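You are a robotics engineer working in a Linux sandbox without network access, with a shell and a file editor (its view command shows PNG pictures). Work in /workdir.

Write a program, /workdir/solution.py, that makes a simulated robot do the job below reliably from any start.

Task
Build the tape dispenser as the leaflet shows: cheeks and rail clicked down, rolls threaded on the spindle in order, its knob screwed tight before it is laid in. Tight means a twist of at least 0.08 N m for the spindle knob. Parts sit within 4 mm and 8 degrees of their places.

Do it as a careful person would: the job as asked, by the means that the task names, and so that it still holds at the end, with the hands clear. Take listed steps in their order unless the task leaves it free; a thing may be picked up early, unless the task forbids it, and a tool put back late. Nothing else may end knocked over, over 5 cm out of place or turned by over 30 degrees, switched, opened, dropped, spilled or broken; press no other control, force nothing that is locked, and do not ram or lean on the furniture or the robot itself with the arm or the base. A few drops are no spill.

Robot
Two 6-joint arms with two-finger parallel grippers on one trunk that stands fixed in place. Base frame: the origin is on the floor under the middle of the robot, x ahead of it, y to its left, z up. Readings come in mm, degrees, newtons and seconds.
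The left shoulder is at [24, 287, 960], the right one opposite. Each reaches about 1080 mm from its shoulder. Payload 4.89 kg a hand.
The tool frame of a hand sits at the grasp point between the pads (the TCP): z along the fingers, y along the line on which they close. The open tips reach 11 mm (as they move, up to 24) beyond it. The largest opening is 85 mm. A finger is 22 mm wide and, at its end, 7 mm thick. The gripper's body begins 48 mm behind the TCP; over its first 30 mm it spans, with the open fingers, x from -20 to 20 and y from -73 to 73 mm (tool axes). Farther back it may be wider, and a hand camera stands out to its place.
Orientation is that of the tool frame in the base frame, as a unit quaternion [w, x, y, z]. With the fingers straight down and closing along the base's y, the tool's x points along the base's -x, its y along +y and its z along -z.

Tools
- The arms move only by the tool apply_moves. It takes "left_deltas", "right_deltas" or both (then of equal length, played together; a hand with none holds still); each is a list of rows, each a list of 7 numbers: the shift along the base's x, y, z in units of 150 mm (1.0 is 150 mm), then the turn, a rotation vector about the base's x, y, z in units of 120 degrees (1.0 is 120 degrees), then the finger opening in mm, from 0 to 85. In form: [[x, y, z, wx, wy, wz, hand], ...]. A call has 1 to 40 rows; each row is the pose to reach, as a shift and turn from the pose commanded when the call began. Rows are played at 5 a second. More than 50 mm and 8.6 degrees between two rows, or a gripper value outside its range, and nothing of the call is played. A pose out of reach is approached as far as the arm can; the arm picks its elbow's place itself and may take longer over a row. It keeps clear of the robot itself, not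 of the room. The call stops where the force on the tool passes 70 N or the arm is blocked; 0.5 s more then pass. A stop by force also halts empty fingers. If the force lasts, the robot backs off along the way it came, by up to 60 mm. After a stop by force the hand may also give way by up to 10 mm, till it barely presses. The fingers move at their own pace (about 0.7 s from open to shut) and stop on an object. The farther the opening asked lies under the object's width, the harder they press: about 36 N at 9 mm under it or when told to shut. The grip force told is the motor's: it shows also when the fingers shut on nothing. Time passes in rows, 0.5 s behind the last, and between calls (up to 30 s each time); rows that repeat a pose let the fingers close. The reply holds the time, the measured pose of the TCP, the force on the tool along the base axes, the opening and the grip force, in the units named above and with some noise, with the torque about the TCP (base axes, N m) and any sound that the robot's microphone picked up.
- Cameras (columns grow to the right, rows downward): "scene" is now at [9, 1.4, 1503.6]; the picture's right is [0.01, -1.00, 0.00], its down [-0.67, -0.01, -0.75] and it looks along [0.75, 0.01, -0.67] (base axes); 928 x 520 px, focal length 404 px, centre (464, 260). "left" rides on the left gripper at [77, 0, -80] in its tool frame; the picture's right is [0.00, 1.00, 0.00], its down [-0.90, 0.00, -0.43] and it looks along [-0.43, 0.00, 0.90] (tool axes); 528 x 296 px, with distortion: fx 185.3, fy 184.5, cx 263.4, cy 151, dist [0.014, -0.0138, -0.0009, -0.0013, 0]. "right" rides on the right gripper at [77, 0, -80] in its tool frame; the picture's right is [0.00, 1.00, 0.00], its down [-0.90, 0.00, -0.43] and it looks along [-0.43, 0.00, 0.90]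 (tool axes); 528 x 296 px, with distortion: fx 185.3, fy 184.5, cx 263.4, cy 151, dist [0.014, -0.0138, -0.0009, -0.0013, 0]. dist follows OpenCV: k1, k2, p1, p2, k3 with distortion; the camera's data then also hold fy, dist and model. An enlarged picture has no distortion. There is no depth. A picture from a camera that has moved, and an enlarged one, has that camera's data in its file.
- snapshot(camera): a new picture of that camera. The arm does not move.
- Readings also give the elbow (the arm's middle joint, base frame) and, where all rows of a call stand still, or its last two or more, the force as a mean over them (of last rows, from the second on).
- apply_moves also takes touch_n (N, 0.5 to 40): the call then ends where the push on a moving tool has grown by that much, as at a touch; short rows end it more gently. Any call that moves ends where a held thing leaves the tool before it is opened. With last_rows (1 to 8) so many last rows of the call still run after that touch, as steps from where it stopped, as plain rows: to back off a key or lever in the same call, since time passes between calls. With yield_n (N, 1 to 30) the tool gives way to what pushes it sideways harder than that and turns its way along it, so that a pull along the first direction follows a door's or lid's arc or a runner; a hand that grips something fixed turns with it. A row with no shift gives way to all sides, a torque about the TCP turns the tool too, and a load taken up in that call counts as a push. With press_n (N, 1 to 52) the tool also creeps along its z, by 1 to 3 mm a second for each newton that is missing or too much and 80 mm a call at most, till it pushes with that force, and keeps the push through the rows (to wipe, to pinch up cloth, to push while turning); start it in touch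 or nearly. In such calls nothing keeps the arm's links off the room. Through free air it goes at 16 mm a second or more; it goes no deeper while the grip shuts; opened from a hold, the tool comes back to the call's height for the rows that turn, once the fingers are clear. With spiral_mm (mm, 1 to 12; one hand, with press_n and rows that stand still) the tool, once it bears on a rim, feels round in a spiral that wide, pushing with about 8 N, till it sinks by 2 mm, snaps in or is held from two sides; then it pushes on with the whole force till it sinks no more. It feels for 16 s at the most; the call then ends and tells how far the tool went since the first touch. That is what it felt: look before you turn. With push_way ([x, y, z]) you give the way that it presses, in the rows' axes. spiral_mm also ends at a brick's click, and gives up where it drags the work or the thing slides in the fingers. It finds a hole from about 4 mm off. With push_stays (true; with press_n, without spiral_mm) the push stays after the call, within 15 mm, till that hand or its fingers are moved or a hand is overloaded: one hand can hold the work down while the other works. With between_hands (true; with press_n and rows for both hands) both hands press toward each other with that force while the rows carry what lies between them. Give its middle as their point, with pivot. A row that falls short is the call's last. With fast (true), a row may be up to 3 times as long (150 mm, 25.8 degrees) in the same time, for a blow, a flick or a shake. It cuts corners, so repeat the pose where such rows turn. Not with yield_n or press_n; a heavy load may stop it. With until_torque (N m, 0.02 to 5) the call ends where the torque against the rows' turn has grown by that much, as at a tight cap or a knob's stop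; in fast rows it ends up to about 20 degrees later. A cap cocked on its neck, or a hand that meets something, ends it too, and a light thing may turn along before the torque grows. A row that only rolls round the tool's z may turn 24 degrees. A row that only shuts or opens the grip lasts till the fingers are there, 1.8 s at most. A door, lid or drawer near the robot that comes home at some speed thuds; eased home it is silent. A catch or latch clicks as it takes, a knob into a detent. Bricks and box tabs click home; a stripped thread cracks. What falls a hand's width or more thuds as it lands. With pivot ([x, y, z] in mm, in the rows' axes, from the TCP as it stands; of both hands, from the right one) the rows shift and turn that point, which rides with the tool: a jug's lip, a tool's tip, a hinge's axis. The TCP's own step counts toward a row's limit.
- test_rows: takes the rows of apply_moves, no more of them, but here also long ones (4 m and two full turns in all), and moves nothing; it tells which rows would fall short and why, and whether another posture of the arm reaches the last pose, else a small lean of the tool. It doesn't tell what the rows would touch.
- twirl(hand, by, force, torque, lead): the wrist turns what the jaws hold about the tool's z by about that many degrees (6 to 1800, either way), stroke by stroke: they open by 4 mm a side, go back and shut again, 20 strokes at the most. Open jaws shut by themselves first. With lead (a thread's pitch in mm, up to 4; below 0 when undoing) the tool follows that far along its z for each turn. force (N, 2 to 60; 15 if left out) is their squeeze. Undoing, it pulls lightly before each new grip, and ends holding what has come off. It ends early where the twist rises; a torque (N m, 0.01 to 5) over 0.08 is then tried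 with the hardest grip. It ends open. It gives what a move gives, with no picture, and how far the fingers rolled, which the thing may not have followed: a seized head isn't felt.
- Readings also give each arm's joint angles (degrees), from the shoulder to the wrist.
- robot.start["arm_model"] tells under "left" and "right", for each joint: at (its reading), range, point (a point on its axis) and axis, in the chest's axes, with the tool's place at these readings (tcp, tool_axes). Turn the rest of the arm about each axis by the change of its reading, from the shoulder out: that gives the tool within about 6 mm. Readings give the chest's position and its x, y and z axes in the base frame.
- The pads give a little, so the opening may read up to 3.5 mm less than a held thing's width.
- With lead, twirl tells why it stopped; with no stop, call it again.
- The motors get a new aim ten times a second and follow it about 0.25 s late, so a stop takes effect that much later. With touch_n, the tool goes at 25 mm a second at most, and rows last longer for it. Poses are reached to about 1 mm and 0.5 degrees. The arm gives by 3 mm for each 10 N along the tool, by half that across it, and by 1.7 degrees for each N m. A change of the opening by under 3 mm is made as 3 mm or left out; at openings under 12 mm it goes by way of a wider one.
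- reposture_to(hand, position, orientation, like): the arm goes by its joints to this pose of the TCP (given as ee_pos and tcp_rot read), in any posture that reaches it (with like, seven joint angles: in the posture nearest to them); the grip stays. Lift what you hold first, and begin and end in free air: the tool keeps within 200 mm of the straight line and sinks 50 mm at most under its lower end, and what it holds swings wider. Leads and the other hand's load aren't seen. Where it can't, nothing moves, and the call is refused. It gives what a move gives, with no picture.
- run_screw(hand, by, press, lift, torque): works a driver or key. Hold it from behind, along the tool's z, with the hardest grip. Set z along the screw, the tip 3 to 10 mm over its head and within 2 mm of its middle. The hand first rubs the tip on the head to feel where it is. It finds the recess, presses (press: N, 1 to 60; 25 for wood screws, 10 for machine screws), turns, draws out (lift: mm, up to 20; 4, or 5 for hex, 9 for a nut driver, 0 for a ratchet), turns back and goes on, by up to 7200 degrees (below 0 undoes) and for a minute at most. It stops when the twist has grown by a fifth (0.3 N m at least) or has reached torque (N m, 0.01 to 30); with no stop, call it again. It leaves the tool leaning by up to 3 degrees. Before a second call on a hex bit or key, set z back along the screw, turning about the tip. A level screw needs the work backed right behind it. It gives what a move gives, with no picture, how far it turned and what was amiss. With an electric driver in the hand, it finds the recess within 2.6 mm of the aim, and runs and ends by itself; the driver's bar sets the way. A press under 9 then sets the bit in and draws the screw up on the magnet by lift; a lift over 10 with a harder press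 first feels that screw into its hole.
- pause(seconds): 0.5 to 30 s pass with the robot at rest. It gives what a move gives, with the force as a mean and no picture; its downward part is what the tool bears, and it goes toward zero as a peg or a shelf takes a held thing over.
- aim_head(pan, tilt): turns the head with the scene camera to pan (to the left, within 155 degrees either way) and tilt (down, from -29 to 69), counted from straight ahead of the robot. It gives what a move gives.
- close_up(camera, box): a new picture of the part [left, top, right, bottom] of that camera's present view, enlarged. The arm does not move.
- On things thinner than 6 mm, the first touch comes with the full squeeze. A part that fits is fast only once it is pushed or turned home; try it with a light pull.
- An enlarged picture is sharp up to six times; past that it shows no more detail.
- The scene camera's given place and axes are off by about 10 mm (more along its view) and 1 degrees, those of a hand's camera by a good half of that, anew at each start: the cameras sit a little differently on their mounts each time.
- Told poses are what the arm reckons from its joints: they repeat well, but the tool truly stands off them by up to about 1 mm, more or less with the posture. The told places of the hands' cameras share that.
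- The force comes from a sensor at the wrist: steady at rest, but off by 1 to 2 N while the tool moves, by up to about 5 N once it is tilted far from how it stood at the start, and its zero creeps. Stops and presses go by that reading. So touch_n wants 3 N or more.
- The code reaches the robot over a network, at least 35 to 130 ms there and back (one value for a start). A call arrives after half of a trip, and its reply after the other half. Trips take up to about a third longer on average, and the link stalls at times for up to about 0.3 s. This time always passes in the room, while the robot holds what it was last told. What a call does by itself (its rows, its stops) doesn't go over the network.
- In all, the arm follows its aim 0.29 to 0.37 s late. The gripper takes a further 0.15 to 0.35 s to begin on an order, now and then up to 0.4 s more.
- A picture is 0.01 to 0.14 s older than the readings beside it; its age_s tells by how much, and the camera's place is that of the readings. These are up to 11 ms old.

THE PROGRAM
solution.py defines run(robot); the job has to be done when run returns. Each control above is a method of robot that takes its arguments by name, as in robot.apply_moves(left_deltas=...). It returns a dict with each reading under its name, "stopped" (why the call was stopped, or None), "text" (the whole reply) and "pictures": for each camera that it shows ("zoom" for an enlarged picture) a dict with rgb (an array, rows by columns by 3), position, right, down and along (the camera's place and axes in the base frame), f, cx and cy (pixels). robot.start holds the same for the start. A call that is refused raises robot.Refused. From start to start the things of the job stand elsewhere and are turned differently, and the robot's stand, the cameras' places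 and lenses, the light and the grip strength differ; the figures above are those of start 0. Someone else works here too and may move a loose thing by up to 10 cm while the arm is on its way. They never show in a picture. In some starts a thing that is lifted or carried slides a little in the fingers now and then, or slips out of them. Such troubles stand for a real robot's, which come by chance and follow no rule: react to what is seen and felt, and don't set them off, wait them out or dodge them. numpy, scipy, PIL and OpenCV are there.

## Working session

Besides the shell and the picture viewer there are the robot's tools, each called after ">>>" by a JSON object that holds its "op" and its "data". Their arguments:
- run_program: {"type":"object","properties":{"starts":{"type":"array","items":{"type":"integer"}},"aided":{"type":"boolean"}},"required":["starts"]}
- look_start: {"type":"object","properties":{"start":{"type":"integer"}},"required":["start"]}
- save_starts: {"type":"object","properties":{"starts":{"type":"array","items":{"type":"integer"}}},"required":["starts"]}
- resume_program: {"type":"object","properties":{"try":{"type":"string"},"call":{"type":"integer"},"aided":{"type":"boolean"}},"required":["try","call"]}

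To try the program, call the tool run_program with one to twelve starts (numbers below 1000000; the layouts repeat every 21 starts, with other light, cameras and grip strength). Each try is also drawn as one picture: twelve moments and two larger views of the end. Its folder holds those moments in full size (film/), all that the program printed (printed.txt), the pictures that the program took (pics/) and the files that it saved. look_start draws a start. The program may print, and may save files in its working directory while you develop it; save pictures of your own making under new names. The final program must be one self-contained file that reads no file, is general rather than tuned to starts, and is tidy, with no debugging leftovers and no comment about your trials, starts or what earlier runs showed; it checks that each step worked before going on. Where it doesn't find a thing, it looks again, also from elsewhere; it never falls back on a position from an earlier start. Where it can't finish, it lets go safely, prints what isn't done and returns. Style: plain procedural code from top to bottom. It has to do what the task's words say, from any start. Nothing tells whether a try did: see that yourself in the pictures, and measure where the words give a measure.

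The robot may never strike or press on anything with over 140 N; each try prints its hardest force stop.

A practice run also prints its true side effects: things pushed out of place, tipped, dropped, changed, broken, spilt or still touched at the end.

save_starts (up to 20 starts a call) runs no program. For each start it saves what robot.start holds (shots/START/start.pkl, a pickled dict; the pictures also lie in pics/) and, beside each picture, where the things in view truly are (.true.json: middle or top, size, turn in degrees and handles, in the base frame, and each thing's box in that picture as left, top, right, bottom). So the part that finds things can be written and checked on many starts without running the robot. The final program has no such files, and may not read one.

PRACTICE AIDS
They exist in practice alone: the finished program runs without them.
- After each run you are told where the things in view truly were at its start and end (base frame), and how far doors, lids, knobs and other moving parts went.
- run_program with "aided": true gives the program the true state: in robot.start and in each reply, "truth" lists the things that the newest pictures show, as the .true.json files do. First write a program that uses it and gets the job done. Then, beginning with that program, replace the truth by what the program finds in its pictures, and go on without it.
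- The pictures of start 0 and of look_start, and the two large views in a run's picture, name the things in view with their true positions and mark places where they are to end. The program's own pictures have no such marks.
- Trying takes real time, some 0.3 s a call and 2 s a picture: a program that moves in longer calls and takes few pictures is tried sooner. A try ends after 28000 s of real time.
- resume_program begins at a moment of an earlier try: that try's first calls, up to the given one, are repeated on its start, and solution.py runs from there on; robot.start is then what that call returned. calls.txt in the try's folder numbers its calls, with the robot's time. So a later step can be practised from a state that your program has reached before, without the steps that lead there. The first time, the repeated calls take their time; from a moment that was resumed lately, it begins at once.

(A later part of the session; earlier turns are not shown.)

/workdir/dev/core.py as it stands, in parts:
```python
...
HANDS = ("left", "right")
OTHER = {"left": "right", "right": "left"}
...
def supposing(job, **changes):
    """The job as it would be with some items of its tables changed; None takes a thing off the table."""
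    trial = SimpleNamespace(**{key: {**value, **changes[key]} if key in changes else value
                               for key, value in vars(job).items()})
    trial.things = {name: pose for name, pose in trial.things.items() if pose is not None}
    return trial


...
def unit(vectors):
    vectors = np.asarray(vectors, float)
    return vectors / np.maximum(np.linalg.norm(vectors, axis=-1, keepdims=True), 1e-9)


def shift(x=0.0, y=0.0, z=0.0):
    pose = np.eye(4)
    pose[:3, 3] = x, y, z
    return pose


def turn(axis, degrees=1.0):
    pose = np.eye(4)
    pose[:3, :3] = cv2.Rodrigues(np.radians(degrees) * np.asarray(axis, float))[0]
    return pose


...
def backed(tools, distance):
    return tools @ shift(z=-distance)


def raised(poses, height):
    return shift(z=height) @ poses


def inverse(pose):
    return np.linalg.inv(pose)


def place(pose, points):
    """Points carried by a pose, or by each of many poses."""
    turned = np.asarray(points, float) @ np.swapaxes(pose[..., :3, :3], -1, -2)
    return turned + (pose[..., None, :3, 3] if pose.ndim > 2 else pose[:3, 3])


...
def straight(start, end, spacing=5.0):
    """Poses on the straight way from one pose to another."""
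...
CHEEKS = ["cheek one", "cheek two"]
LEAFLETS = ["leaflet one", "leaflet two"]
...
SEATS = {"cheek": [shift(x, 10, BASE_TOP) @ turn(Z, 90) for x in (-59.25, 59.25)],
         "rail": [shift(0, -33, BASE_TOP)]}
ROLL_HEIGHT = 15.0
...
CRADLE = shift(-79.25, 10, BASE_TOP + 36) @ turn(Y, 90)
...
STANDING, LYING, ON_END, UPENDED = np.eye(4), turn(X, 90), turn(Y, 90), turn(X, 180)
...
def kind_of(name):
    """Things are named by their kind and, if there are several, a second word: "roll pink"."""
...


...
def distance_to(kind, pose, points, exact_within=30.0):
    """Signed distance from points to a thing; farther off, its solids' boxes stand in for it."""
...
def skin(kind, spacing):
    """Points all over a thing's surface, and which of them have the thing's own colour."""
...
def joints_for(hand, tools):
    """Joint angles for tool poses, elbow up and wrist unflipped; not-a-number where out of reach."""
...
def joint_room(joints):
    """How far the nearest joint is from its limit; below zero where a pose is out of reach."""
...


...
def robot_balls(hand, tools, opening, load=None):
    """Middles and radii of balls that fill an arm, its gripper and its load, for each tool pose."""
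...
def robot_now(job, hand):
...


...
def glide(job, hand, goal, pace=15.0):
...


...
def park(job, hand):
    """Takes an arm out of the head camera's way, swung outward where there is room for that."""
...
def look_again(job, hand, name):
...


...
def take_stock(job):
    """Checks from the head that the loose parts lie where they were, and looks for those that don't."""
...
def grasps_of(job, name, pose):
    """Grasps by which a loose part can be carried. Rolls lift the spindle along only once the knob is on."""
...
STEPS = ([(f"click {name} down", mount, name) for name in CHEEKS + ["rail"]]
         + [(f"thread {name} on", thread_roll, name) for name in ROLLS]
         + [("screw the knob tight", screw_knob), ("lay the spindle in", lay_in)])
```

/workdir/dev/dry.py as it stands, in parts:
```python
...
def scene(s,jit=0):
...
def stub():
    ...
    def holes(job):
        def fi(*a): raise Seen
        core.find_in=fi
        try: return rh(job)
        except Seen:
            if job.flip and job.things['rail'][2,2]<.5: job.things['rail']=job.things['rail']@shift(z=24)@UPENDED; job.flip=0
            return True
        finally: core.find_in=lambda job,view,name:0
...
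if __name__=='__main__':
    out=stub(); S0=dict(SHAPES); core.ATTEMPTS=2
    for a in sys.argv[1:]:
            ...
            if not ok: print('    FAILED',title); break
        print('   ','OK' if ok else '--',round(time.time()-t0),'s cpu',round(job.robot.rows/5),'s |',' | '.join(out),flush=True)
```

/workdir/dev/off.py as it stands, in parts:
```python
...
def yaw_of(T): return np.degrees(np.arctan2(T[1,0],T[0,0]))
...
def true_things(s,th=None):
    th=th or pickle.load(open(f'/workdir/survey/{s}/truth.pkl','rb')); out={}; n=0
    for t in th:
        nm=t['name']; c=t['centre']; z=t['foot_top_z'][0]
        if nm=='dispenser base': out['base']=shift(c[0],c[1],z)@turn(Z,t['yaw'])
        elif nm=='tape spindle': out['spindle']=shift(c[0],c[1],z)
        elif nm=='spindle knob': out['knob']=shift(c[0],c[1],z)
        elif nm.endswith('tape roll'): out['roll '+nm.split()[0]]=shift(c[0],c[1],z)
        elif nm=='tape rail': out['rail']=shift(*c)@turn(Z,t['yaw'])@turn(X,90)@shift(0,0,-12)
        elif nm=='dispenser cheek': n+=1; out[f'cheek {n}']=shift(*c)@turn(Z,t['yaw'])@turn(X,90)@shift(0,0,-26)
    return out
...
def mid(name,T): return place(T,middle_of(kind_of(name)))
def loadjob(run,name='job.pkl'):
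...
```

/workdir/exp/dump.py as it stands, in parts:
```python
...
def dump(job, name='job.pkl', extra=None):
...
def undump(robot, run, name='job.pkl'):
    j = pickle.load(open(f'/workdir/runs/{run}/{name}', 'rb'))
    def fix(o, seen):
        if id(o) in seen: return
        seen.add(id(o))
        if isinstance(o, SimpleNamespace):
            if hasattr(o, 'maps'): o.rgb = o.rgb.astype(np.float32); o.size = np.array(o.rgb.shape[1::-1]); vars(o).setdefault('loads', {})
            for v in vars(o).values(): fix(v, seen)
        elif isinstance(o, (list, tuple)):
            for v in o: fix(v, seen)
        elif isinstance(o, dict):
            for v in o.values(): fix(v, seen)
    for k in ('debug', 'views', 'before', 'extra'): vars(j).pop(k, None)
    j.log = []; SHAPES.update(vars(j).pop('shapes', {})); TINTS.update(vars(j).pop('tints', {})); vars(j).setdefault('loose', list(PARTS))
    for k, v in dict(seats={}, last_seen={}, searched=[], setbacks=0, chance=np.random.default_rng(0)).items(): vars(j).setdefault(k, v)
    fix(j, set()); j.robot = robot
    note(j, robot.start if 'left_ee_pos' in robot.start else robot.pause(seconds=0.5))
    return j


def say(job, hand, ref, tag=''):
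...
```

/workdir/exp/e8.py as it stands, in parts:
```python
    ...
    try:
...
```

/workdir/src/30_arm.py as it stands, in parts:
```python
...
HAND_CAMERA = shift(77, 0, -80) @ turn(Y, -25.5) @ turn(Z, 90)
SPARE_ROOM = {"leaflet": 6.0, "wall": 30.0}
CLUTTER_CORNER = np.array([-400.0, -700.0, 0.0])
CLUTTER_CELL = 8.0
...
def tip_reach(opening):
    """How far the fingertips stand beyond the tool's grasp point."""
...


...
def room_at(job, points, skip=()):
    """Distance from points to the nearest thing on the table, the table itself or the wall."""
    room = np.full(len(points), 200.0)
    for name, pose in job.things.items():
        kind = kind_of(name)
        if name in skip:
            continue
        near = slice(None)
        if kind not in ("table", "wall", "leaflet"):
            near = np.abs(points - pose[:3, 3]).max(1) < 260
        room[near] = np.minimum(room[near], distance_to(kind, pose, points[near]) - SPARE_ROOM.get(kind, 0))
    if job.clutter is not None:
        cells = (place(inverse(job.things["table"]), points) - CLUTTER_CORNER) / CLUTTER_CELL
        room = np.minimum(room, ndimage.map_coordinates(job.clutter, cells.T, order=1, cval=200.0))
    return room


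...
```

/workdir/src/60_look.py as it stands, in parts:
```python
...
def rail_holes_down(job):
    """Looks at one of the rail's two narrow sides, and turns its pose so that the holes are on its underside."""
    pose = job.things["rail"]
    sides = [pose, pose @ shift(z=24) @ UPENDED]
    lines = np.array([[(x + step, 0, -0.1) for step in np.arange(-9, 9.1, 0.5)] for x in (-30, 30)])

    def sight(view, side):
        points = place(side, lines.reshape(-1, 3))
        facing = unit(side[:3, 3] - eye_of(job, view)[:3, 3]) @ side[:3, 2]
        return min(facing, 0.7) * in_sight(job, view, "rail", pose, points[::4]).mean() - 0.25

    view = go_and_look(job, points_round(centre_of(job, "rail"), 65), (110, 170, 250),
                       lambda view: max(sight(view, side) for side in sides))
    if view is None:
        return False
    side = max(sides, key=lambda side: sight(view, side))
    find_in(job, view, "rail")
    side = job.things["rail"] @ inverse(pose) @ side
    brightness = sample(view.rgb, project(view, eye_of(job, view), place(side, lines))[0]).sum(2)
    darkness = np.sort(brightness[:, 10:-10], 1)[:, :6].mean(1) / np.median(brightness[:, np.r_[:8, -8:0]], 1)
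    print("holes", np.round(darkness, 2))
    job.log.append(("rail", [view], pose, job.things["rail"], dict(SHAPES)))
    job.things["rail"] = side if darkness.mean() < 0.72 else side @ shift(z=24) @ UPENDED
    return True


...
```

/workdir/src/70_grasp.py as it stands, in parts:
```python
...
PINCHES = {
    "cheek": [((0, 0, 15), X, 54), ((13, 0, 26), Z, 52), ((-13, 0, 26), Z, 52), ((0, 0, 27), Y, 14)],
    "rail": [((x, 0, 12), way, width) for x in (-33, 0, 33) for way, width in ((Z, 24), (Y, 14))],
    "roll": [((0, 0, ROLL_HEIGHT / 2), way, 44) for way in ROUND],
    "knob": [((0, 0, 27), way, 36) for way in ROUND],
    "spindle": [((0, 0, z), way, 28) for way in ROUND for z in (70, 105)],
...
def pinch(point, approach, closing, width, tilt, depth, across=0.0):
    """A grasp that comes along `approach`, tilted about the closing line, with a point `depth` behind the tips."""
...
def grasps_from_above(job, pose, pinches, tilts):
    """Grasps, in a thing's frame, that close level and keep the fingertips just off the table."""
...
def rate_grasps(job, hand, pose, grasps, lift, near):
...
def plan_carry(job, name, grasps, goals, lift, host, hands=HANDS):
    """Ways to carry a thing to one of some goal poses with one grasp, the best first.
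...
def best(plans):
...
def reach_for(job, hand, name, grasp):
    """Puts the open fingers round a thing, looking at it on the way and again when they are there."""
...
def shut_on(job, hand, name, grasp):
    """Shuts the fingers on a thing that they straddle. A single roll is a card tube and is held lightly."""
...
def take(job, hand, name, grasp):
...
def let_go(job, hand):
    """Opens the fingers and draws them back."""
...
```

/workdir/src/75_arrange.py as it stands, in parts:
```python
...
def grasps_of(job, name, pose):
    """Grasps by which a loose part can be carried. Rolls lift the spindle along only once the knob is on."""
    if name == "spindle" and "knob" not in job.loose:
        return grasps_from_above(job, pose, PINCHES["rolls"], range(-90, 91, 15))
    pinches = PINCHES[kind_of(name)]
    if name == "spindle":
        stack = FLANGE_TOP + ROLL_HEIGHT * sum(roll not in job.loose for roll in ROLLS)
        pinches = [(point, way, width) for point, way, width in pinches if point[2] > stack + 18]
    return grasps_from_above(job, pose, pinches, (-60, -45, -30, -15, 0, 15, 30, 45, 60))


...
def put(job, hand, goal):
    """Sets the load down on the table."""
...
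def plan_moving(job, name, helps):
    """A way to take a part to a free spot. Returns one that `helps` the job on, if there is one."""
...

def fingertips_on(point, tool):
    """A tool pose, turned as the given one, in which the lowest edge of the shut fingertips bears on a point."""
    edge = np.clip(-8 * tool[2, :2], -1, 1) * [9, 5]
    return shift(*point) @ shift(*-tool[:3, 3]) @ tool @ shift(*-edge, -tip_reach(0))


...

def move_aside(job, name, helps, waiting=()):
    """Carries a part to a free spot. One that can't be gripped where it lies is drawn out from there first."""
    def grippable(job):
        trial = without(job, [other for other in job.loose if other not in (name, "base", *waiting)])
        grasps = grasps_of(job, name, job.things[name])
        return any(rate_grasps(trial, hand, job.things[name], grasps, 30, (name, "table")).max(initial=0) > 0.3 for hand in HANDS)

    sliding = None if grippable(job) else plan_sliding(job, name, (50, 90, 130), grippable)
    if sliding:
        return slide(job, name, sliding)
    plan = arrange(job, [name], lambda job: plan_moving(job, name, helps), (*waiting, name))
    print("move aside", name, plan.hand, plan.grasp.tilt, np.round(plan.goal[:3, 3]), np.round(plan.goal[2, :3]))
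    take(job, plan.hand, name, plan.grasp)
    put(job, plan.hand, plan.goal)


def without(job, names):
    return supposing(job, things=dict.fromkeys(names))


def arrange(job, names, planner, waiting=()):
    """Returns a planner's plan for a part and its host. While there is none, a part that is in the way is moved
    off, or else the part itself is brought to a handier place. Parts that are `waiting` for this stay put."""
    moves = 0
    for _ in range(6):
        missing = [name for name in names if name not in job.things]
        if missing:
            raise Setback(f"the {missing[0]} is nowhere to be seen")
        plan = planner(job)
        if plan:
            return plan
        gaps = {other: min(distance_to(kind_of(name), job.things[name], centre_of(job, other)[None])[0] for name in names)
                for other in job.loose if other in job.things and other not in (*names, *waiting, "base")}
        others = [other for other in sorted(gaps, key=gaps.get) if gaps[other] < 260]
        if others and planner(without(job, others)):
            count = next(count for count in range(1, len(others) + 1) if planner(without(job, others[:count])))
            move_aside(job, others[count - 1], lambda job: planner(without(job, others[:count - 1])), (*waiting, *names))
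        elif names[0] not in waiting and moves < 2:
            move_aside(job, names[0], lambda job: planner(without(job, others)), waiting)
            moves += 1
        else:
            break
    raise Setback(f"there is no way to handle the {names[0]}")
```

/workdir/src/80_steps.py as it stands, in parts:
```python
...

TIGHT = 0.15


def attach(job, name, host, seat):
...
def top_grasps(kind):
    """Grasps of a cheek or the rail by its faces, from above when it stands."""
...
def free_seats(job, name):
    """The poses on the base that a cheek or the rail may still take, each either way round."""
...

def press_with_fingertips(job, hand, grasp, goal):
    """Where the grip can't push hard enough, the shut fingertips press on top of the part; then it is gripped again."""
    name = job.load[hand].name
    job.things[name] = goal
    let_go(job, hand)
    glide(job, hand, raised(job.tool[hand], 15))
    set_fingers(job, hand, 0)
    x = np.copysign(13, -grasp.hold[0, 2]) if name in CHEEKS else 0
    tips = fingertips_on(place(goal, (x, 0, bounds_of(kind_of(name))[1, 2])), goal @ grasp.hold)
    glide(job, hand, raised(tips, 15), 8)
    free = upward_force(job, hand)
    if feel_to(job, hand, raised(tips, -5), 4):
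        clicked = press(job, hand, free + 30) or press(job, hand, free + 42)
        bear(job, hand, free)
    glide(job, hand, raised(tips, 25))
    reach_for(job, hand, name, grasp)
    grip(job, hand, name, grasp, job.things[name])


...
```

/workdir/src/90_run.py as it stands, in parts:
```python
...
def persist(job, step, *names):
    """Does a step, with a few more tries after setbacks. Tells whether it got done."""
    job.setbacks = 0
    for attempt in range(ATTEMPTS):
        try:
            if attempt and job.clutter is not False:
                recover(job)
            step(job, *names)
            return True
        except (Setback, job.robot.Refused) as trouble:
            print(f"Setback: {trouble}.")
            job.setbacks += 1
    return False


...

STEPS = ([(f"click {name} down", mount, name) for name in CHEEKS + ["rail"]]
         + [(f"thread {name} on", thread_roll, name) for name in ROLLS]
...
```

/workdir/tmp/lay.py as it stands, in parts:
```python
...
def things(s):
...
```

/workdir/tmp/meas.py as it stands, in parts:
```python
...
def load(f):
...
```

```bash
cd /workdir && python - <<'E'
p='src/75_arrange.py'; s=open(p).read()
a=s.index('def fingertips_on'); b=s.index('def without(')
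s=s[:a]+'''def move_aside(job, name, helps, waiting=()):
    plan = arrange(job, [name], lambda job: plan_moving(job, name, helps), (*waiting, name))
    print("move aside", name, plan.hand, plan.grasp.tilt, np.round(plan.goal[:3, 3]), np.round(plan.goal[2, :3]))
    take(job, plan.hand, name, plan.grasp)
    put(job, plan.hand, plan.goal)


'''+s[b:]
s=s.replace('''    return grasps_from_above(job, pose, pinches, (-60, -45, -30, -15, 0, 15, 30, 45, 60))
''','''    grasps = grasps_from_above(job, pose, pinches, (-60, -45, -30, -15, 0, 15, 30, 45, 60))
    if job.setbacks and name in CHEEKS + ["rail"]:
        grasps += grasps_from_above(job, pose, PINCHES["end of " + kind_of(name)], range(-42, 43, 7))
    return grasps
''')
open(p,'w').write(s)
p='src/70_grasp.py'; s=open(p).read()
s=s.replace('''    "roll": [((0, 0, ROLL_HEIGHT / 2)''','''    "end of cheek": [((x, 0, z), X, 54) for x in (-4, 0, 4) for z in (3, 27)],
    "end of rail": [((x, 0, 12), way, width) for x in (-41, 41) for way, width in ((Z, 24), (Y, 14))],
    "roll": [((0, 0, ROLL_HEIGHT / 2)''')
open(p,'w').write(s)
p='src/30_arm.py'; s=open(p).read()
s=s.replace('''SPARE_ROOM = {"leaflet": 6.0, "wall": 30.0}
''','')
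s=s.replace('''    room = np.full(len(points), 200.0)
''','''    room, spare = np.full(len(points), 200.0), {"leaflet": 6 - 3 * min(job.setbacks, 2), "wall": 30}
''')
s=s.replace("SPARE_ROOM.get(kind, 0)","spare.get(kind, 0)")
open(p,'w').write(s)
p='src/80_steps.py'; s=open(p).read()
s=s.replace('''def press_with_fingertips(job, hand, grasp, goal):''','''def base_comfort(job):
    """How easily the hands could do what is left to do on the base, were no loose parts about; below zero not at all."""
    bare, base = without(job, [name for name in job.loose if name != "base"]), job.things["base"]
    full = supposing(bare, things={f"{kind} {index}": base @ seat for kind in SEATS for index, seat in enumerate(SEATS[kind])})
    rolls = [grasp for grasp in grasps_from_above(job, np.eye(4), PINCHES["rolls"], (-90, -75, -60, -45, 45, 60, 75, 90))]
    tasks = [(full, base @ CRADLE, rolls, ("base", *[name for name in full.things if name not in bare.things]))]
    for name in [name for name in CHEEKS + ["rail"] if name in job.loose]:
        grasps = [grasp for grasp in top_grasps(kind_of(name)) if abs(grasp.tilt) <= 30]
        tasks += [(bare, base @ seat, grasps, ("base",)) for seat in free_seats(job, name)[::2]]
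    return min(max(rate_grasps(trial, hand, goal, grasps, 30, near).max() for hand in HANDS)
               for trial, goal, grasps, near in tasks)


def plan_drawing_base(job, goal):
    """A grasp by which the base can be drawn to a pose: a pair of pegs in line with its middle, or a part that is on."""
    base, grasps = job.things["base"], []
    way = unit(place(inverse(base), goal[:3, 3]))
    for name in CHEEKS + ["rail"]:
        if name not in job.loose:
            grasps += [SimpleNamespace(**dict(vars(grasp), hold=job.seats[name][1] @ grasp.hold))
                       for grasp in top_grasps(kind_of(name))]
            continue
        for seat in free_seats(job, name):
            if abs(np.cross(seat[:3, 3], way)[2]) < 45:
                width = 65.8 if name == "rail" else 37.8
                grasps += [pinch(seat[:3, 3] + 2.5 * Z, -Z, seat[:3, 0], width, tilt, 0, -10 * np.sign(tilt) * (abs(tilt) > 1))
                           for tilt in range(-30, 31, 10)]
    points, others = place(straight(base, goal, 12), skin("base", 9.0)[0]).reshape(-1, 3), without(job, ["base"])
    room = room_at(others, points, ("table", *LEAFLETS)).min()
    return best(plan_carry(job, "base", grasps, goal[None], 20, "table")) if grasps and room > 6 else None


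def draw_base(job):
    """Draws the base a little nearer if it is too far off to work on."""
    arrange(job, ["base"], lambda job: True)
    base, comfort = job.things["base"], base_comfort(job)
    print("comfort", round(comfort, 2))
    if comfort > 0.5:
        return
    goals = [shift(*length * place(turn(Z, yaw), unit(base[:3, 3] * [-1, -1, 0]))) @ base
             for length in (BASE_LEEWAY,) for yaw in (0, 15, -15, 30, -30)]
    comforts = [base_comfort(supposing(job, things={"base": goal})) for goal in goals]
    print(np.round(comforts, 2))
    if max(comforts) < comfort + 0.2:
        return
    goal = goals[np.argmax(comforts)]
    plan = arrange(job, ["base"], lambda job: plan_drawing_base(job, goal), ["base"])
    print("drag base", plan.hand, plan.grasp.tilt, plan.grasp.width, np.round(goal[:2, 3] - base[:2, 3]))
    reach_for(job, plan.hand, "base", plan.grasp)
    shut_on(job, plan.hand, "base", plan.grasp)
    move = shift(*goal[:3, 3] - base[:3, 3])
    glide(job, plan.hand, move @ job.tool[plan.hand], 4)
    say(job, plan.hand, job.tool[plan.hand], "drawn")
    job.things["base"] = move @ job.things["base"]
    let_go(job, plan.hand)
    look_again(job, plan.hand, "base")


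def fingertips_on(point, tool):
    """A tool pose, turned as the given one, in which the lowest edge of the shut fingertips bears on a point."""
    edge = np.clip(-8 * tool[2, :2], -1, 1) * [9, 5]
    return shift(*point - tool[:3, 3]) @ tool @ shift(*-edge, -tip_reach(0))


def press_with_fingertips(job, hand, grasp, goal):''')
s=s.replace("TIGHT = 0.15\n","TIGHT = 0.15\nBASE_LEEWAY = 42.0\n")
open(p,'w').write(s)
p='src/90_run.py'; s=open(p).read()
s=s.replace('''STEPS = ([(f"click''','''STEPS = ([("bring the base within reach", draw_base)] + [(f"click''')
open(p,'w').write(s)
E
cat > tmp/h4.py <<'E'
import sys; sys.path.insert(0,'/workdir/dev')
from dry import *
for s in range(20):
    job=scene(s); b=job.things['base']
    print(s,np.round(b[:2,3]),[round(float(base_comfort(supposing(job,things={'base':shift(-d,0,0)@b}))),2) for d in (0,42,80)],end=' | ')
j=loadjob('017_start2'); print(np.round(j.things['cheek two'],2))
E
python build.py exp/dump.py exp/e8.py; python tmp/h4.py
```

```text
2116 lines
0 [968.   4.] [-0.05, 0.27, 1.0] | 1 [803. -88.] [1.0, 1.0, 1.0] | 2 [845. -63.] [1.0, 1.0, 1.0] | 3 [702. -65.] [1.0, 1.0, 1.0] | 4 [863. 118.] [1.0, 1.0, 1.0] | 5 [900.  59.] [1.0, 1.0, 1.0] | 6 [671.  -1.] [1.0, 1.0, 1.0] | 7 [ 905. -117.] [1.0, 1.0, 1.0] | 8 [920. -77.] [1.0, 1.0, 1.0] | 9 [919.  29.] [0.92, 1.0, 1.0] | 10 [864.  41.] [1.0, 1.0, 1.0] | 11 [899. -15.] [1.0, 1.0, 1.0] | 12 [900.  60.] [1.0, 1.0, 1.0] | 13 [636.  66.] [1.0, 1.0, 1.0] | 14 [900.  70.] [1.0, 1.0, 1.0] | 15 [900.  60.] [1.0, 1.0, 1.0] | 16 [901. 101.] [1.0, 1.0, 1.0] | 17 [950. -40.] [0.09, 1.0, 1.0] | 18 [658.  77.] [1.0, 1.0, 1.0] | 19 [767.  10.] [1.0, 1.0, 1.0] | [[-9.90000e-01 -0.00000e+00  1.40000e-01  1.03831e+03]
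 [ 1.40000e-01 -0.00000e+00  9.90000e-01  2.35220e+02]
 [ 0.00000e+00  1.00000e+00  0.00000e+00  7.46830e+02]
 [ 0.00000e+00  0.00000e+00  0.00000e+00  1.00000e+00]]
```

```bash
cd /workdir && sed -i "s/out\[f'cheek {n}'\]=shift(\*c)@turn(Z,t\['yaw'\])/out[f'cheek {n}']=shift(*c)@turn(Z,t['yaw']+90)/" dev/off.py && sed -i "s/core.ATTEMPTS=2/core.ATTEMPTS=3/; s/' | '.join(out)/' | '.join(o for o in out if float(o.split()[-1])<0.5)/" dev/dry.py && export OMP_NUM_THREADS=1 OPENBLAS_NUM_THREADS=1; (timeout 560 python dev/dry.py 0 0f 2 2f 1f 3f 4f 5f 6f 7f 8f > tmp/dry_a.txt 2>&1 &) ; timeout 560 python dev/dry.py 9f 10f 11f 12f 13f 14f 15f 16f 17 17f 18f > tmp/dry_b.txt 2>&1; sleep 30; cat tmp/dry_a.txt tmp/dry_b.txt | cut -c1-200 | tr '\n' ' ' | sed 's/  */ /g; s/ \([0-9]*f\?\) \(OK\|move\|drag\|Setback\)/\n\1 \2/g'
```

```text
0 move aside spindle left 15 [937. 210. 740.] [0. 0. 1.] drag base left -30 65.8 [-36. -21.] move aside spindle left 15 [917. 230. 740.] [0. 0. 1.] move aside spindle left -30 [737. -90. 740.] [0. 0. 1.] OK 21 s cpu 540 s | rail R 15 0.11 | pink L -45 0.24 | yellow R 52 -0.19 | knob L -66 0.27 | lay in R -30 -0.12
0f move aside spindle left 15 [937. 210. 740.] [0. 0. 1.] drag base left -30 65.8 [-36. -21.] move aside spindle left 15 [917. 230. 740.] [0. 0. 1.] move aside spindle left -30 [737. -90. 740.] [0. 0. 1.] OK 22 s cpu 545 s | rail R 15 0.11 | pink L -45 0.24 | yellow R 52 -0.19 | knob L -66 0.27 | lay in R -30 -0.12
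2 Setback: there is no way to handle the cheek one. Setback: there is no way to handle the cheek one. Setback: there is no way to handle the cheek one. FAILED click cheek one down -- 1 s cpu 0 s |
2f Setback: there is no way to handle the cheek one. Setback: there is no way to handle the cheek one. Setback: there is no way to handle the cheek one. FAILED click cheek one down -- 1 s cpu 0 s |
1f OK 17 s cpu 420 s |
3f OK 19 s cpu 404 s |
4f Setback: no free way for the right arm. Setback: there is no place for the rail. Setback: there is no place for the rail. FAILED click rail down -- 5 s cpu 142 s |
5f OK 15 s cpu 428 s | lay in R -45 0.31
6f move aside spindle left 0 [507. 172. 740.] [0. 0. 1.] OK 18 s cpu 435 s | yellow R -45 0.38 | purple R 38 0.28
7f move aside knob left -15 [747. -30. 740.] [0. 0. 1.] OK 17 s cpu 455 s |
8f Setback: there is no way to handle the rail. Setback: there is no way to handle the rail. Setback: there is no way to handle the rail. FAILED click rail down -- 7 s cpu 126 s |
9f move aside spindle right 0 [787. 40. 740.] [0. 0. 1.] OK 24 s cpu 455 s | one R 15 0.46
10f OK 17 s cpu 426 s |
11f OK 19 s cpu 430 s |
12f move aside spindle left 0 [747. -40. 740.] [0. 0. 1.] OK 29 s cpu 440 s | two R 30 -0.22 | lay in R -45 0.46
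13f move aside knob right 30 [450. 30. 740.] [0. 0. 1.] OK 20 s cpu 445 s | one R 0 0.07 | knob L -66 0.09
14f OK 14 s cpu 422 s |
15f OK 13 s cpu 427 s | two R -30 0.12 | lay in R -45 0.49
16f move aside spindle left 0 [687. 190. 740.] [0. 0. 1.] move aside knob right 0 [807. -70. 740.] [0. 0. 1.] OK 18 s cpu 467 s | two L -30 0.11 | lay in R -45 0.18
17 move aside roll green right 0 [ 737. -160. 740.] [0. 0. 1.] drag base right -20 65.8 [-42. 2.] OK 16 s cpu 456 s |
17f move aside roll green right 0 [ 737. -160. 740.] [0. 0. 1.] drag base right -20 65.8 [-42. 2.] OK 16 s cpu 458 s |
18f OK 15 s cpu 408 s | rail R -30 0.27 
```

```bash
cd /workdir && cat > tmp/h5.py <<'E'
import sys; sys.path.insert(0,'/workdir/dev')
from dry import *
def why(job,h,T,op,skip=(),load=None):
    m,r=robot_balls(h,T,op,load); m=m[0]; out={}
    for k,at in job.things.items():
        if k not in skip: d=distance_to(kind_of(k),at,m)-r; out[k]=(round(d.min()),int(d.argmin()))
    c=room_at(job,m,job.things)-r; out['clutter']=(round(c.min()),int(c.argmin()))
    o,orad=robot_now(job,OTHER[h]); c=(cdist(m,o)-orad).min(1)-r; out['arm']=(round(c.min()),int(c.argmin()))
    c=np.hypot(np.maximum(m[:, 0] - 60, 0), np.maximum(np.abs(m[:, 1]) - 60, 0)) - 90-r; out['trunk']=(round(c.min()),int(c.argmin()))
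    return {k:v for k,v in out.items() if v[0]<12}
if __name__=='__main__':
  for s,n in ((2,'cheek one'),(8,'rail')):
    job=scene(s); job.setbacks=2; pose=job.things[n]; print(s,np.round(mid(n,pose)),round(yaw_of(pose)))
    g=grasps_of(job,n,pose)
    for h in HANDS:
        r=rate_grasps(job,h,pose,g,30,(n,'table','base'))
        for i in np.argsort(-r)[:4]:
            if r[i]>-1.5: print(h,round(r[i],2),g[i].tilt,g[i].width,np.round(g[i].hold[:3,3]),round(joint_room(joints_for(h,pose@g[i].hold))[0]),why(job,h,pose@g[i].hold,g[i].width+18,(n,'table')))
  out=stub(); job=scene(4); job.flip=1
  import core
  fw=core.find_way
  def f(job,hand,goal):
    try: return fw(job,hand,goal)
    except Setback:
        for T in (job.tool[hand],goal): print(np.round(T[:3,3]),np.round(T[:3,2],2),np.round(joints_for(hand,T)),why(job,hand,T,job.opening[hand],(),job.load[hand]))
        import traceback; print([x.name for x in traceback.extract_stack()]); raise SystemExit
  core.find_way=f
  for t,step,*a in STEPS[:4]: step(job,*a); core.take_stock(job)
E
python tmp/h5.py | sed 's/np.float64//g'
```

```text
2 [1044.  264.  747.] 162
left -0.17 -15 52 [16. 17. 26.] -2 {'leaflet one': (5, 53), 'leaflet two': (-8, 75)}
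left -0.17 15 52 [16. 17. 26.] -2 {'leaflet one': (5, 72), 'leaflet two': (-8, 56)}
left -0.51 30 52 [18. 17. 26.] 7 {'leaflet one': (3, 73), 'leaflet two': (-2, 56), 'clutter': (9, 121)}
left -0.51 -30 52 [18. 17. 26.] 29 {'leaflet one': (3, 54), 'leaflet two': (-2, 75), 'clutter': (9, 121)}
8 [915.  92. 747.] -112
left 0.01 -14 24 [-38.  21.  12.] 4 {}
left 0.01 14 24 [-38.  21.  12.] 4 {}
left -0.0 15 24 [-30.  21.  12.] 4 {}
left -0.0 -15 24 [-30.  21.  12.] 4 {}
right 1.0 30 24 [40. 20. 12.] 26 {'base': (6, 44)}
right 1.0 -30 24 [40. 20. 12.] 26 {'base': (6, 87)}
right 1.0 -35 24 [49. 20. 12.] 32 {'base': (3, 87)}
right 1.0 -28 24 [48. 20. 12.] 26 {'base': (5, 87)}
[614.  66. 954.] [ 0.35  0.61 -0.71] [[ 22.  28. 106. 172.  64. -29.]] {'arm': (-63, 60)}
[ 752. -174.  839.] [-0.58  0.69 -0.42] [[ -4.  67.  38.  49.  49. 114.]] {}
['<module>', 'mount', 'hand_over', 'travel', 'f']
```

```bash
cd /workdir && python - <<'E'
def sub(p,a,b,n=1):
    s=open(p).read(); assert a in s,(p,a); open(p,'w').write(s.replace(a,b))
sub('src/60_look.py','''    sides = [pose, pose @ shift(z=24) @ UPENDED]''','''    flip = shift(z=24) @ turn(Y, 180)
    sides = [pose, pose @ flip]''')
sub('src/60_look.py','''else side @ shift(z=24) @ UPENDED
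''','''else side @ flip
    park(job, view.camera)
''')
sub('dev/dry.py',"@shift(z=24)@UPENDED; job.flip=0\n","@shift(z=24)@turn(Y,180); job.flip=0\n            for h in HANDS: park(job,h)\n")
sub('dev/dry.py',"setbacks=0,","setbacks=0,cramped=False,")
sub('exp/dump.py',"setbacks=0,","setbacks=0, cramped=False,")
sub('src/90_run.py',"setbacks=0, chance","setbacks=0, cramped=False, chance")
sub('src/90_run.py',"    job.setbacks = 0\n","    job.setbacks, job.cramped = 0, False\n")
sub('src/30_arm.py','6 - 3 * min(job.setbacks, 2)','0 if job.cramped else 6')
sub('src/75_arrange.py','if job.setbacks and name in','if job.cramped and name in')
sub('src/75_arrange.py','''            moves += 1
        else:
''','''            moves += 1
        elif not job.cramped:
            job.cramped = True
        else:
''')
sub('src/70_grasp.py','''[((x, 0, z), X, 54) for x in (-4, 0, 4) for z in (3, 27)],''','''[((0, 0, z), X, 54) for z in (2, 28)] + [((x, 0, 26), Z, 52) for x in (-24, -19, 19, 24)],''')
E
cat > /workdir/tmp/sub.py <<'E'
def sub(p,a,b):
    s=open('/workdir/'+p).read(); assert a in s,(p,a); open('/workdir/'+p,'w').write(s.replace(a,b))
def cut(p,a,b,new):
    s=open('/workdir/'+p).read(); i=s.index(a); j=s.index(b,i) if b else len(s); open('/workdir/'+p,'w').write(s[:i]+new+s[j:])
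E
python build.py exp/dump.py exp/e8.py; export OMP_NUM_THREADS=1 OPENBLAS_NUM_THREADS=1; (python dev/dry.py 2 2f > tmp/dry_a.txt 2>&1 &); python dev/dry.py 4f 8f 8 | cut -c1-200; cat tmp/dry_a.txt
```

```text
2120 lines
4f
    OK 14 s cpu 425 s | lay in R -45 0.41
8f
    move aside rail right 45 [857. 136. 747.] [0. 1. 0.]
    OK 15 s cpu 435 s | 
8
    move aside rail right 45 [877. 124. 747.] [0. 1. 0.]
    OK 14 s cpu 434 s | 
2
    Setback: there is no way to handle the cheek one.
    Setback: there is no way to handle the cheek one.
    Setback: there is no way to handle the cheek one.
    FAILED click cheek one down
    -- 1 s cpu 0 s | 
2f
    Setback: there is no way to handle the cheek one.
    Setback: there is no way to handle the cheek one.
    Setback: there is no way to handle the cheek one.
    FAILED click cheek one down
    -- 1 s cpu 0 s | 
```

```bash
cd /workdir && cat > tmp/h6.py <<'E'
import sys; sys.path.insert(0,'/workdir/tmp')
from h5 import *
job=scene(2); job.cramped=True; n='cheek one'; pose=job.things[n]
g=grasps_of(job,n,pose); h='left'
r=rate_grasps(job,h,pose,g,30,(n,'table','base'))
for i in np.argsort(-r)[:12:2]:
    T=pose@g[i].hold
    print(h,round(r[i],2),g[i].tilt,g[i].width,np.round(g[i].hold[:3,3]),round(joint_room(joints_for(h,T))[0]),[why(job,h,t,g[i].width+18,(n,'table')) for t in (T,backed(T,25),backed(T,50),raised(T,30))])
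for i in np.argsort(-r)[:60]:
    if g[i].tilt in(-28,-21,-35) and g[i].hold[0,3]>20: T=pose@g[i].hold; print(round(r[i],2),g[i].tilt,np.round(g[i].hold[:3,3]),[why(job,h,t,g[i].width+18,(n,'table')) for t in (T,backed(T,50))])
E
python tmp/h6.py | sed 's/np.float64//g; s/leaflet /L/g'
```

```text
left -0.04 -14 52 [21. 17. 26.] 1 [{'Lone': (5, 54), 'Ltwo': (-5, 75)}, {'Lone': (9, 42), 'Ltwo': (7, 61)}, {}, {'Lone': (9, 54), 'Ltwo': (4, 61)}]
left -0.06 28 52 [29. 17. 26.] 7 [{'Lone': (3, 73), 'Ltwo': (6, 33)}, {'Lone': (11, 85)}, {}, {'Lone': (9, 85), 'Ltwo': (9, 33)}]
left -0.09 -21 52 [28. 18. 26.] 21 [{'Lone': (3, 54), 'Ltwo': (3, 75)}, {'Lone': (9, 42)}, {}, {'Lone': (9, 42), 'Ltwo': (8, 61)}]
left -0.15 28 52 [24. 17. 26.] 7 [{'Lone': (2, 73), 'Ltwo': (2, 56)}, {'Lone': (9, 85)}, {}, {'Lone': (9, 85), 'Ltwo': (6, 33)}]
left -0.17 -15 52 [16. 17. 26.] -2 [{'Lone': (5, 53), 'Ltwo': (-8, 75)}, {'Lone': (8, 54), 'Ltwo': (4, 61)}, {}, {'Lone': (8, 54), 'Ltwo': (2, 61)}]
left -0.43 14 52 [26. 17. 26.] 5 [{'Lone': (3, 73), 'Ltwo': (-1, 56)}, {'Lone': (8, 85), 'Ltwo': (10, 33)}, {}, {'Lone': (10, 85), 'Ltwo': (7, 33)}]
-0.06 -28 [29. 17. 26.] [{'Lone': (3, 54), 'Ltwo': (6, 61)}, {}]
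-0.09 -21 [28. 18. 26.] [{'Lone': (3, 54), 'Ltwo': (3, 75)}, {}]
-0.15 -28 [24. 17. 26.] [{'Lone': (2, 54), 'Ltwo': (2, 75)}, {}]
-0.46 -21 [23. 18. 26.] [{'Lone': (3, 54), 'Ltwo': (-2, 75)}, {}]
-1.2 -35 [25. 17. 26.] [{'Lone': (2, 54), 'Ltwo': (6, 61), 'clutter': (-10, 121)}, {}]
-1.2 -35 [30. 17. 26.] [{'Lone': (4, 54), 'Ltwo': (6, 61), 'clutter': (-10, 121)}, {}]
```

```bash
cd /workdir && wc -l src/*.py && cat src/10_head.py src/20_shapes.py
```

```text
   102 src/10_head.py
   142 src/20_shapes.py
   133 src/30_arm.py
   116 src/40_motion.py
   213 src/50_vision.py
   184 src/55_search.py
   356 src/60_look.py
   276 src/70_grasp.py
   126 src/75_arrange.py
   344 src/80_steps.py
    64 src/90_run.py
  2056 total
"""Builds the tape dispenser: cheeks, rail, rolls, knob, then the spindle is laid in.

Lengths are in mm and angles in degrees. A pose is a 4 x 4 matrix in the robot's base frame.
`job` holds all that is known: the last readings, where things lie and what the hands hold.
"""
from functools import lru_cache
from itertools import product
from types import SimpleNamespace

import cv2
import numpy as np
from scipy import ndimage
from scipy.optimize import least_squares, linear_sum_assignment
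from scipy.spatial.distance import cdist
from scipy.spatial.transform import Rotation

HANDS = ("left", "right")
OTHER = {"left": "right", "right": "left"}
X, Y, Z = np.eye(3)


class Setback(Exception):
    """A step did not work out; the text says why."""


def supposing(job, **changes):
    """The job as it would be with some items of its tables changed; None takes a thing off the table."""
    trial = SimpleNamespace(**{key: {**value, **changes[key]} if key in changes else value
                               for key, value in vars(job).items()})
    trial.things = {name: pose for name, pose in trial.things.items() if pose is not None}
    return trial


def waver(job, count=None):
    """Added to the worth of choices after a setback, so that the same thing isn't tried over and over."""
    return job.chance.uniform(0, 0.3 * min(job.setbacks, 2), count)


# ---------------------------------------------------------------- poses

def unit(vectors):
    vectors = np.asarray(vectors, float)
    return vectors / np.maximum(np.linalg.norm(vectors, axis=-1, keepdims=True), 1e-9)


def shift(x=0.0, y=0.0, z=0.0):
    pose = np.eye(4)
    pose[:3, 3] = x, y, z
    return pose


def turn(axis, degrees=1.0):
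    pose = np.eye(4)
    pose[:3, :3] = cv2.Rodrigues(np.radians(degrees) * np.asarray(axis, float))[0]
    return pose


def nudge(six):
    """The pose for three shifts and a rotation vector."""
    return shift(*six[:3]) @ turn(six[3:])


def backed(tools, distance):
    return tools @ shift(z=-distance)


def raised(poses, height):
    return shift(z=height) @ poses


def inverse(pose):
    return np.linalg.inv(pose)


def place(pose, points):
    """Points carried by a pose, or by each of many poses."""
    turned = np.asarray(points, float) @ np.swapaxes(pose[..., :3, :3], -1, -2)
    return turned + (pose[..., None, :3, 3] if pose.ndim > 2 else pose[:3, 3])


def step_between(start, end):
    """Shift and rotation vector, along the base axes, that lead from one pose to another."""
    rotation = Rotation.from_matrix(end[..., :3, :3] @ np.swapaxes(start[..., :3, :3], -1, -2))
    return end[..., :3, 3] - start[..., :3, 3], rotation.as_rotvec(degrees=True)


def apart(start, end):
    """Distance and angle between two poses."""
    return [np.linalg.norm(step, axis=-1) for step in step_between(start, end)]


def straight(start, end, spacing=5.0):
    """Poses on the straight way from one pose to another."""
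    move, spin = step_between(start, end)
    count = int(max(np.linalg.norm(move), 3 * np.linalg.norm(spin)) / spacing) + 2
    shares = np.linspace(0, 1, count)[:, None]
    poses = np.tile(start, (count, 1, 1))
    poses[:, :3, :3] = Rotation.from_rotvec(shares * spin, degrees=True).as_matrix() @ start[:3, :3]
    poses[:, :3, 3] += shares * move
    return poses


# ---------------------------------------------------------------- shapes

def prism(outline, low, high, frame=np.eye(4), plain=False):
    """An outline in x and y, drawn out along z. A plain solid lacks the thing's own colour."""
    outline = np.array(outline, float)
    return SimpleNamespace(outline=outline, round=False, frame=frame, plain=plain,
                           low=np.append(outline.min(0), low), high=np.append(outline.max(0), high))


def block(xs, ys, zs, frame=np.eye(4), plain=False):
    return prism([(xs[0], ys[0]), (xs[1], ys[0]), (xs[1], ys[1]), (xs[0], ys[1])], *zs, frame, plain)


def lathe(outline, frame=np.eye(4), plain=False):
    """An outline of (radius, height) points, turned round z."""
    outline = np.array(outline, float)
    radius, top = outline.max(0)
    return SimpleNamespace(outline=outline, round=True, frame=frame, plain=plain,
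                           low=np.array([-radius, -radius, outline[:, 1].min()]),
                           high=np.array([radius, radius, top]))


ROLLS = ["roll pink", "roll orange", "roll yellow", "roll green", "roll teal", "roll purple"]
CHEEKS = ["cheek one", "cheek two"]
LEAFLETS = ["leaflet one", "leaflet two"]
PARTS = ["base", "spindle", *CHEEKS, "rail", "knob", *ROLLS]
TABLE_HEIGHT = 740.0
BASE_TOP = 20.5
PEG_HEIGHT = 10.5
PEGS = [(-59.25, -6), (-59.25, 26), (59.25, -6), (59.25, 26), (-30, -33), (30, -33)]
SEATS = {"cheek": [shift(x, 10, BASE_TOP) @ turn(Z, 90) for x in (-59.25, 59.25)],
         "rail": [shift(0, -33, BASE_TOP)]}
ROLL_HEIGHT = 15.0
FLANGE_TOP = 33.0
BARREL_TOP = 125.5
STUD_TOP = 138.0
CRADLE = shift(-79.25, 10, BASE_TOP + 36) @ turn(Y, 90)
LEAN = turn(Y, 28) @ turn(Z, -90) @ turn(X, 90)
CHEEK_SIDE = [(27, 0), (27, 30), (17, 52), (9.5, 52), (6.5, 47.3), (6.5, 30)]
SPINDLE_FOOT = [(0, 0), (18, 0), (18, 11), (5.8, 11), (5.8, 29), (19, 29), (19, FLANGE_TOP)]
KNOB_OUTLINE = [(0, 0), (19, 0), (19, 4), (5.8, 4), (5.8, 22), (18.2, 22), (18.2, 32), (0, 33)]
SHAPES = {
    "table": [block((-300, 300), (-600, 600), (-30, 0))],
    "wall": [block((300, 400), (-1500, 1500), (-100, 1500))],
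    "leaflet": [block((-210, 210), (0, 297), (-2, 0), LEAN), block((0, 190), (-210, 210), (0, 2))],
    "base": [block((-95, 95), (-45, 45), (4, BASE_TOP)), block((-92, 92), (-42, 42), (0, 4), plain=True)]
    + [lathe([(0, 0), (2.9, 0), (2.9, PEG_HEIGHT), (0, PEG_HEIGHT)], shift(*peg, BASE_TOP), True) for peg in PEGS],
    "cheek": [prism(CHEEK_SIDE + [(-x, z) for x, z in CHEEK_SIDE[::-1]], -7, 7, turn(X, 90))],
    "rail": [block((-45, 45), (-7, 7), (0, 24))],
    "roll": [lathe([(inner, 0), (outer, 0), (outer, ROLL_HEIGHT), (inner, ROLL_HEIGHT)], plain=inner < 15)
             for inner, outer in ((14.8, 16.2), (16.2, 22))],
    "spindle": [lathe(SPINDLE_FOOT + [(14.1, FLANGE_TOP), (14.1, 122.3), (12, BARREL_TOP), (0, BARREL_TOP)]),
                lathe([(0, BARREL_TOP), (2.8, BARREL_TOP), (2.8, STUD_TOP - 1), (0, STUD_TOP)], plain=True)],
    "knob": [lathe(KNOB_OUTLINE)],
}
STANDING, LYING, ON_END, UPENDED = np.eye(4), turn(X, 90), turn(Y, 90), turn(X, 180)
# the ways in which a thing can rest, each with the turn about the upright after which it looks the same
RESTS = {"base": [(STANDING, 360)],
         "cheek": [(LYING, 360), (STANDING, 180), (UPENDED, 180), (ON_END, 360)],
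         "rail": [(LYING, 180), (STANDING, 180), (ON_END, 180)],
         "roll": [(STANDING, 1), (LYING, 180)],
         "spindle": [(STANDING, 1), (LYING, 360)],
         "knob": [(STANDING, 1), (LYING, 360), (UPENDED, 1)]}


def kind_of(name):
    """Things are named by their kind and, if there are several, a second word: "roll pink"."""
    return name.split()[0]


def outline_distance(outline, points, on_axis):
    """Signed distance from flat points to a closed outline; a side on the turning axis is no surface."""
    start, side = outline, np.roll(outline, -1, 0) - outline
    dx, dy = points[:, :1] - start[:, 0], points[:, 1:] - start[:, 1]
    share = np.clip((dx * side[:, 0] + dy * side[:, 1]) / (side ** 2).sum(1), 0, 1)
    distance = np.hypot(dx - share * side[:, 0], dy - share * side[:, 1])
    if on_axis:
        distance = distance[:, (start[:, 0] > 0) | (side[:, 0] != 0)]
    crossed = ((dy >= 0) != (dy >= side[:, 1])) & ((dx * side[:, 1] - dy * side[:, 0]) * side[:, 1] < 0)
    return np.where(crossed.sum(1) % 2, -1, 1) * distance.min(1)


def distance_to(kind, pose, points, exact_within=30.0):
    """Signed distance from points to a thing; farther off, its solids' boxes stand in for it."""
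    nearest = np.full(len(points), np.inf)
    for solid in SHAPES[kind]:
        local = place(inverse(pose @ solid.frame), points)
        beyond = np.maximum(solid.low - local, local - solid.high)
        distance = np.sqrt((np.maximum(beyond, 0) ** 2).sum(1))
        close = distance < exact_within
        if solid.round:
            flat = np.column_stack([np.hypot(*local[close, :2].T), local[close, 2]])
            distance[close] = outline_distance(solid.outline, flat, True)
        else:
            across, along = outline_distance(solid.outline, local[close, :2], False), beyond[close, 2]
            distance[close] = (np.hypot(np.maximum(across, 0), np.maximum(along, 0))
                               + np.minimum(np.maximum(across, along), 0))
        nearest = np.minimum(nearest, distance)
    return nearest


def along_line(start, end, spacing):
    count = max(1, round(np.linalg.norm(np.subtract(end, start)) / spacing))
    return np.array(start) + np.outer((np.arange(count) + 0.5) / count, np.subtract(end, start))


def ring(radius, height, spacing):
    angles = np.linspace(0, 2 * np.pi, max(6, round(2 * np.pi * radius / spacing)), endpoint=False)
    return np.column_stack([radius * np.cos(angles), radius * np.sin(angles), np.full(len(angles), height)])


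@lru_cache(None)
def skin(kind, spacing):
    """Points all over a thing's surface, and which of them have the thing's own colour."""
    points, coloured = [], []
    for solid in SHAPES[kind]:
        sides = zip(solid.outline, np.roll(solid.outline, -1, 0))
        rim = np.vstack([solid.outline] + [along_line(start, end, spacing) for start, end in sides])
        if solid.round:
            local = np.vstack([ring(radius, height, spacing) for radius, height in rim if radius > 0])
        else:
            xs, ys, zs = [np.linspace(low, high, int((high - low) / spacing) + 2)
                          for low, high in zip(solid.low, solid.high)]
            face = np.array(list(product(xs, ys)))
            face = face[outline_distance(solid.outline, face, False) < 0]
            local = np.array([(*p, z) for z in zs for p in rim] + [(*p, z) for z in zs[[0, -1]] for p in face])
        points.append(place(solid.frame, local))
        coloured.append(np.full(len(local), not solid.plain))
    return np.vstack(points), np.concatenate(coloured)


@lru_cache(None)
def bounds_of(kind):
    """The lowest and the highest corner of the box round a thing."""
    corners = np.vstack([place(solid.frame, list(product(*zip(solid.low, solid.high)))) for solid in SHAPES[kind]])
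    return np.array([corners.min(0), corners.max(0)])


def middle_of(kind):
    return bounds_of(kind).mean(0)
```

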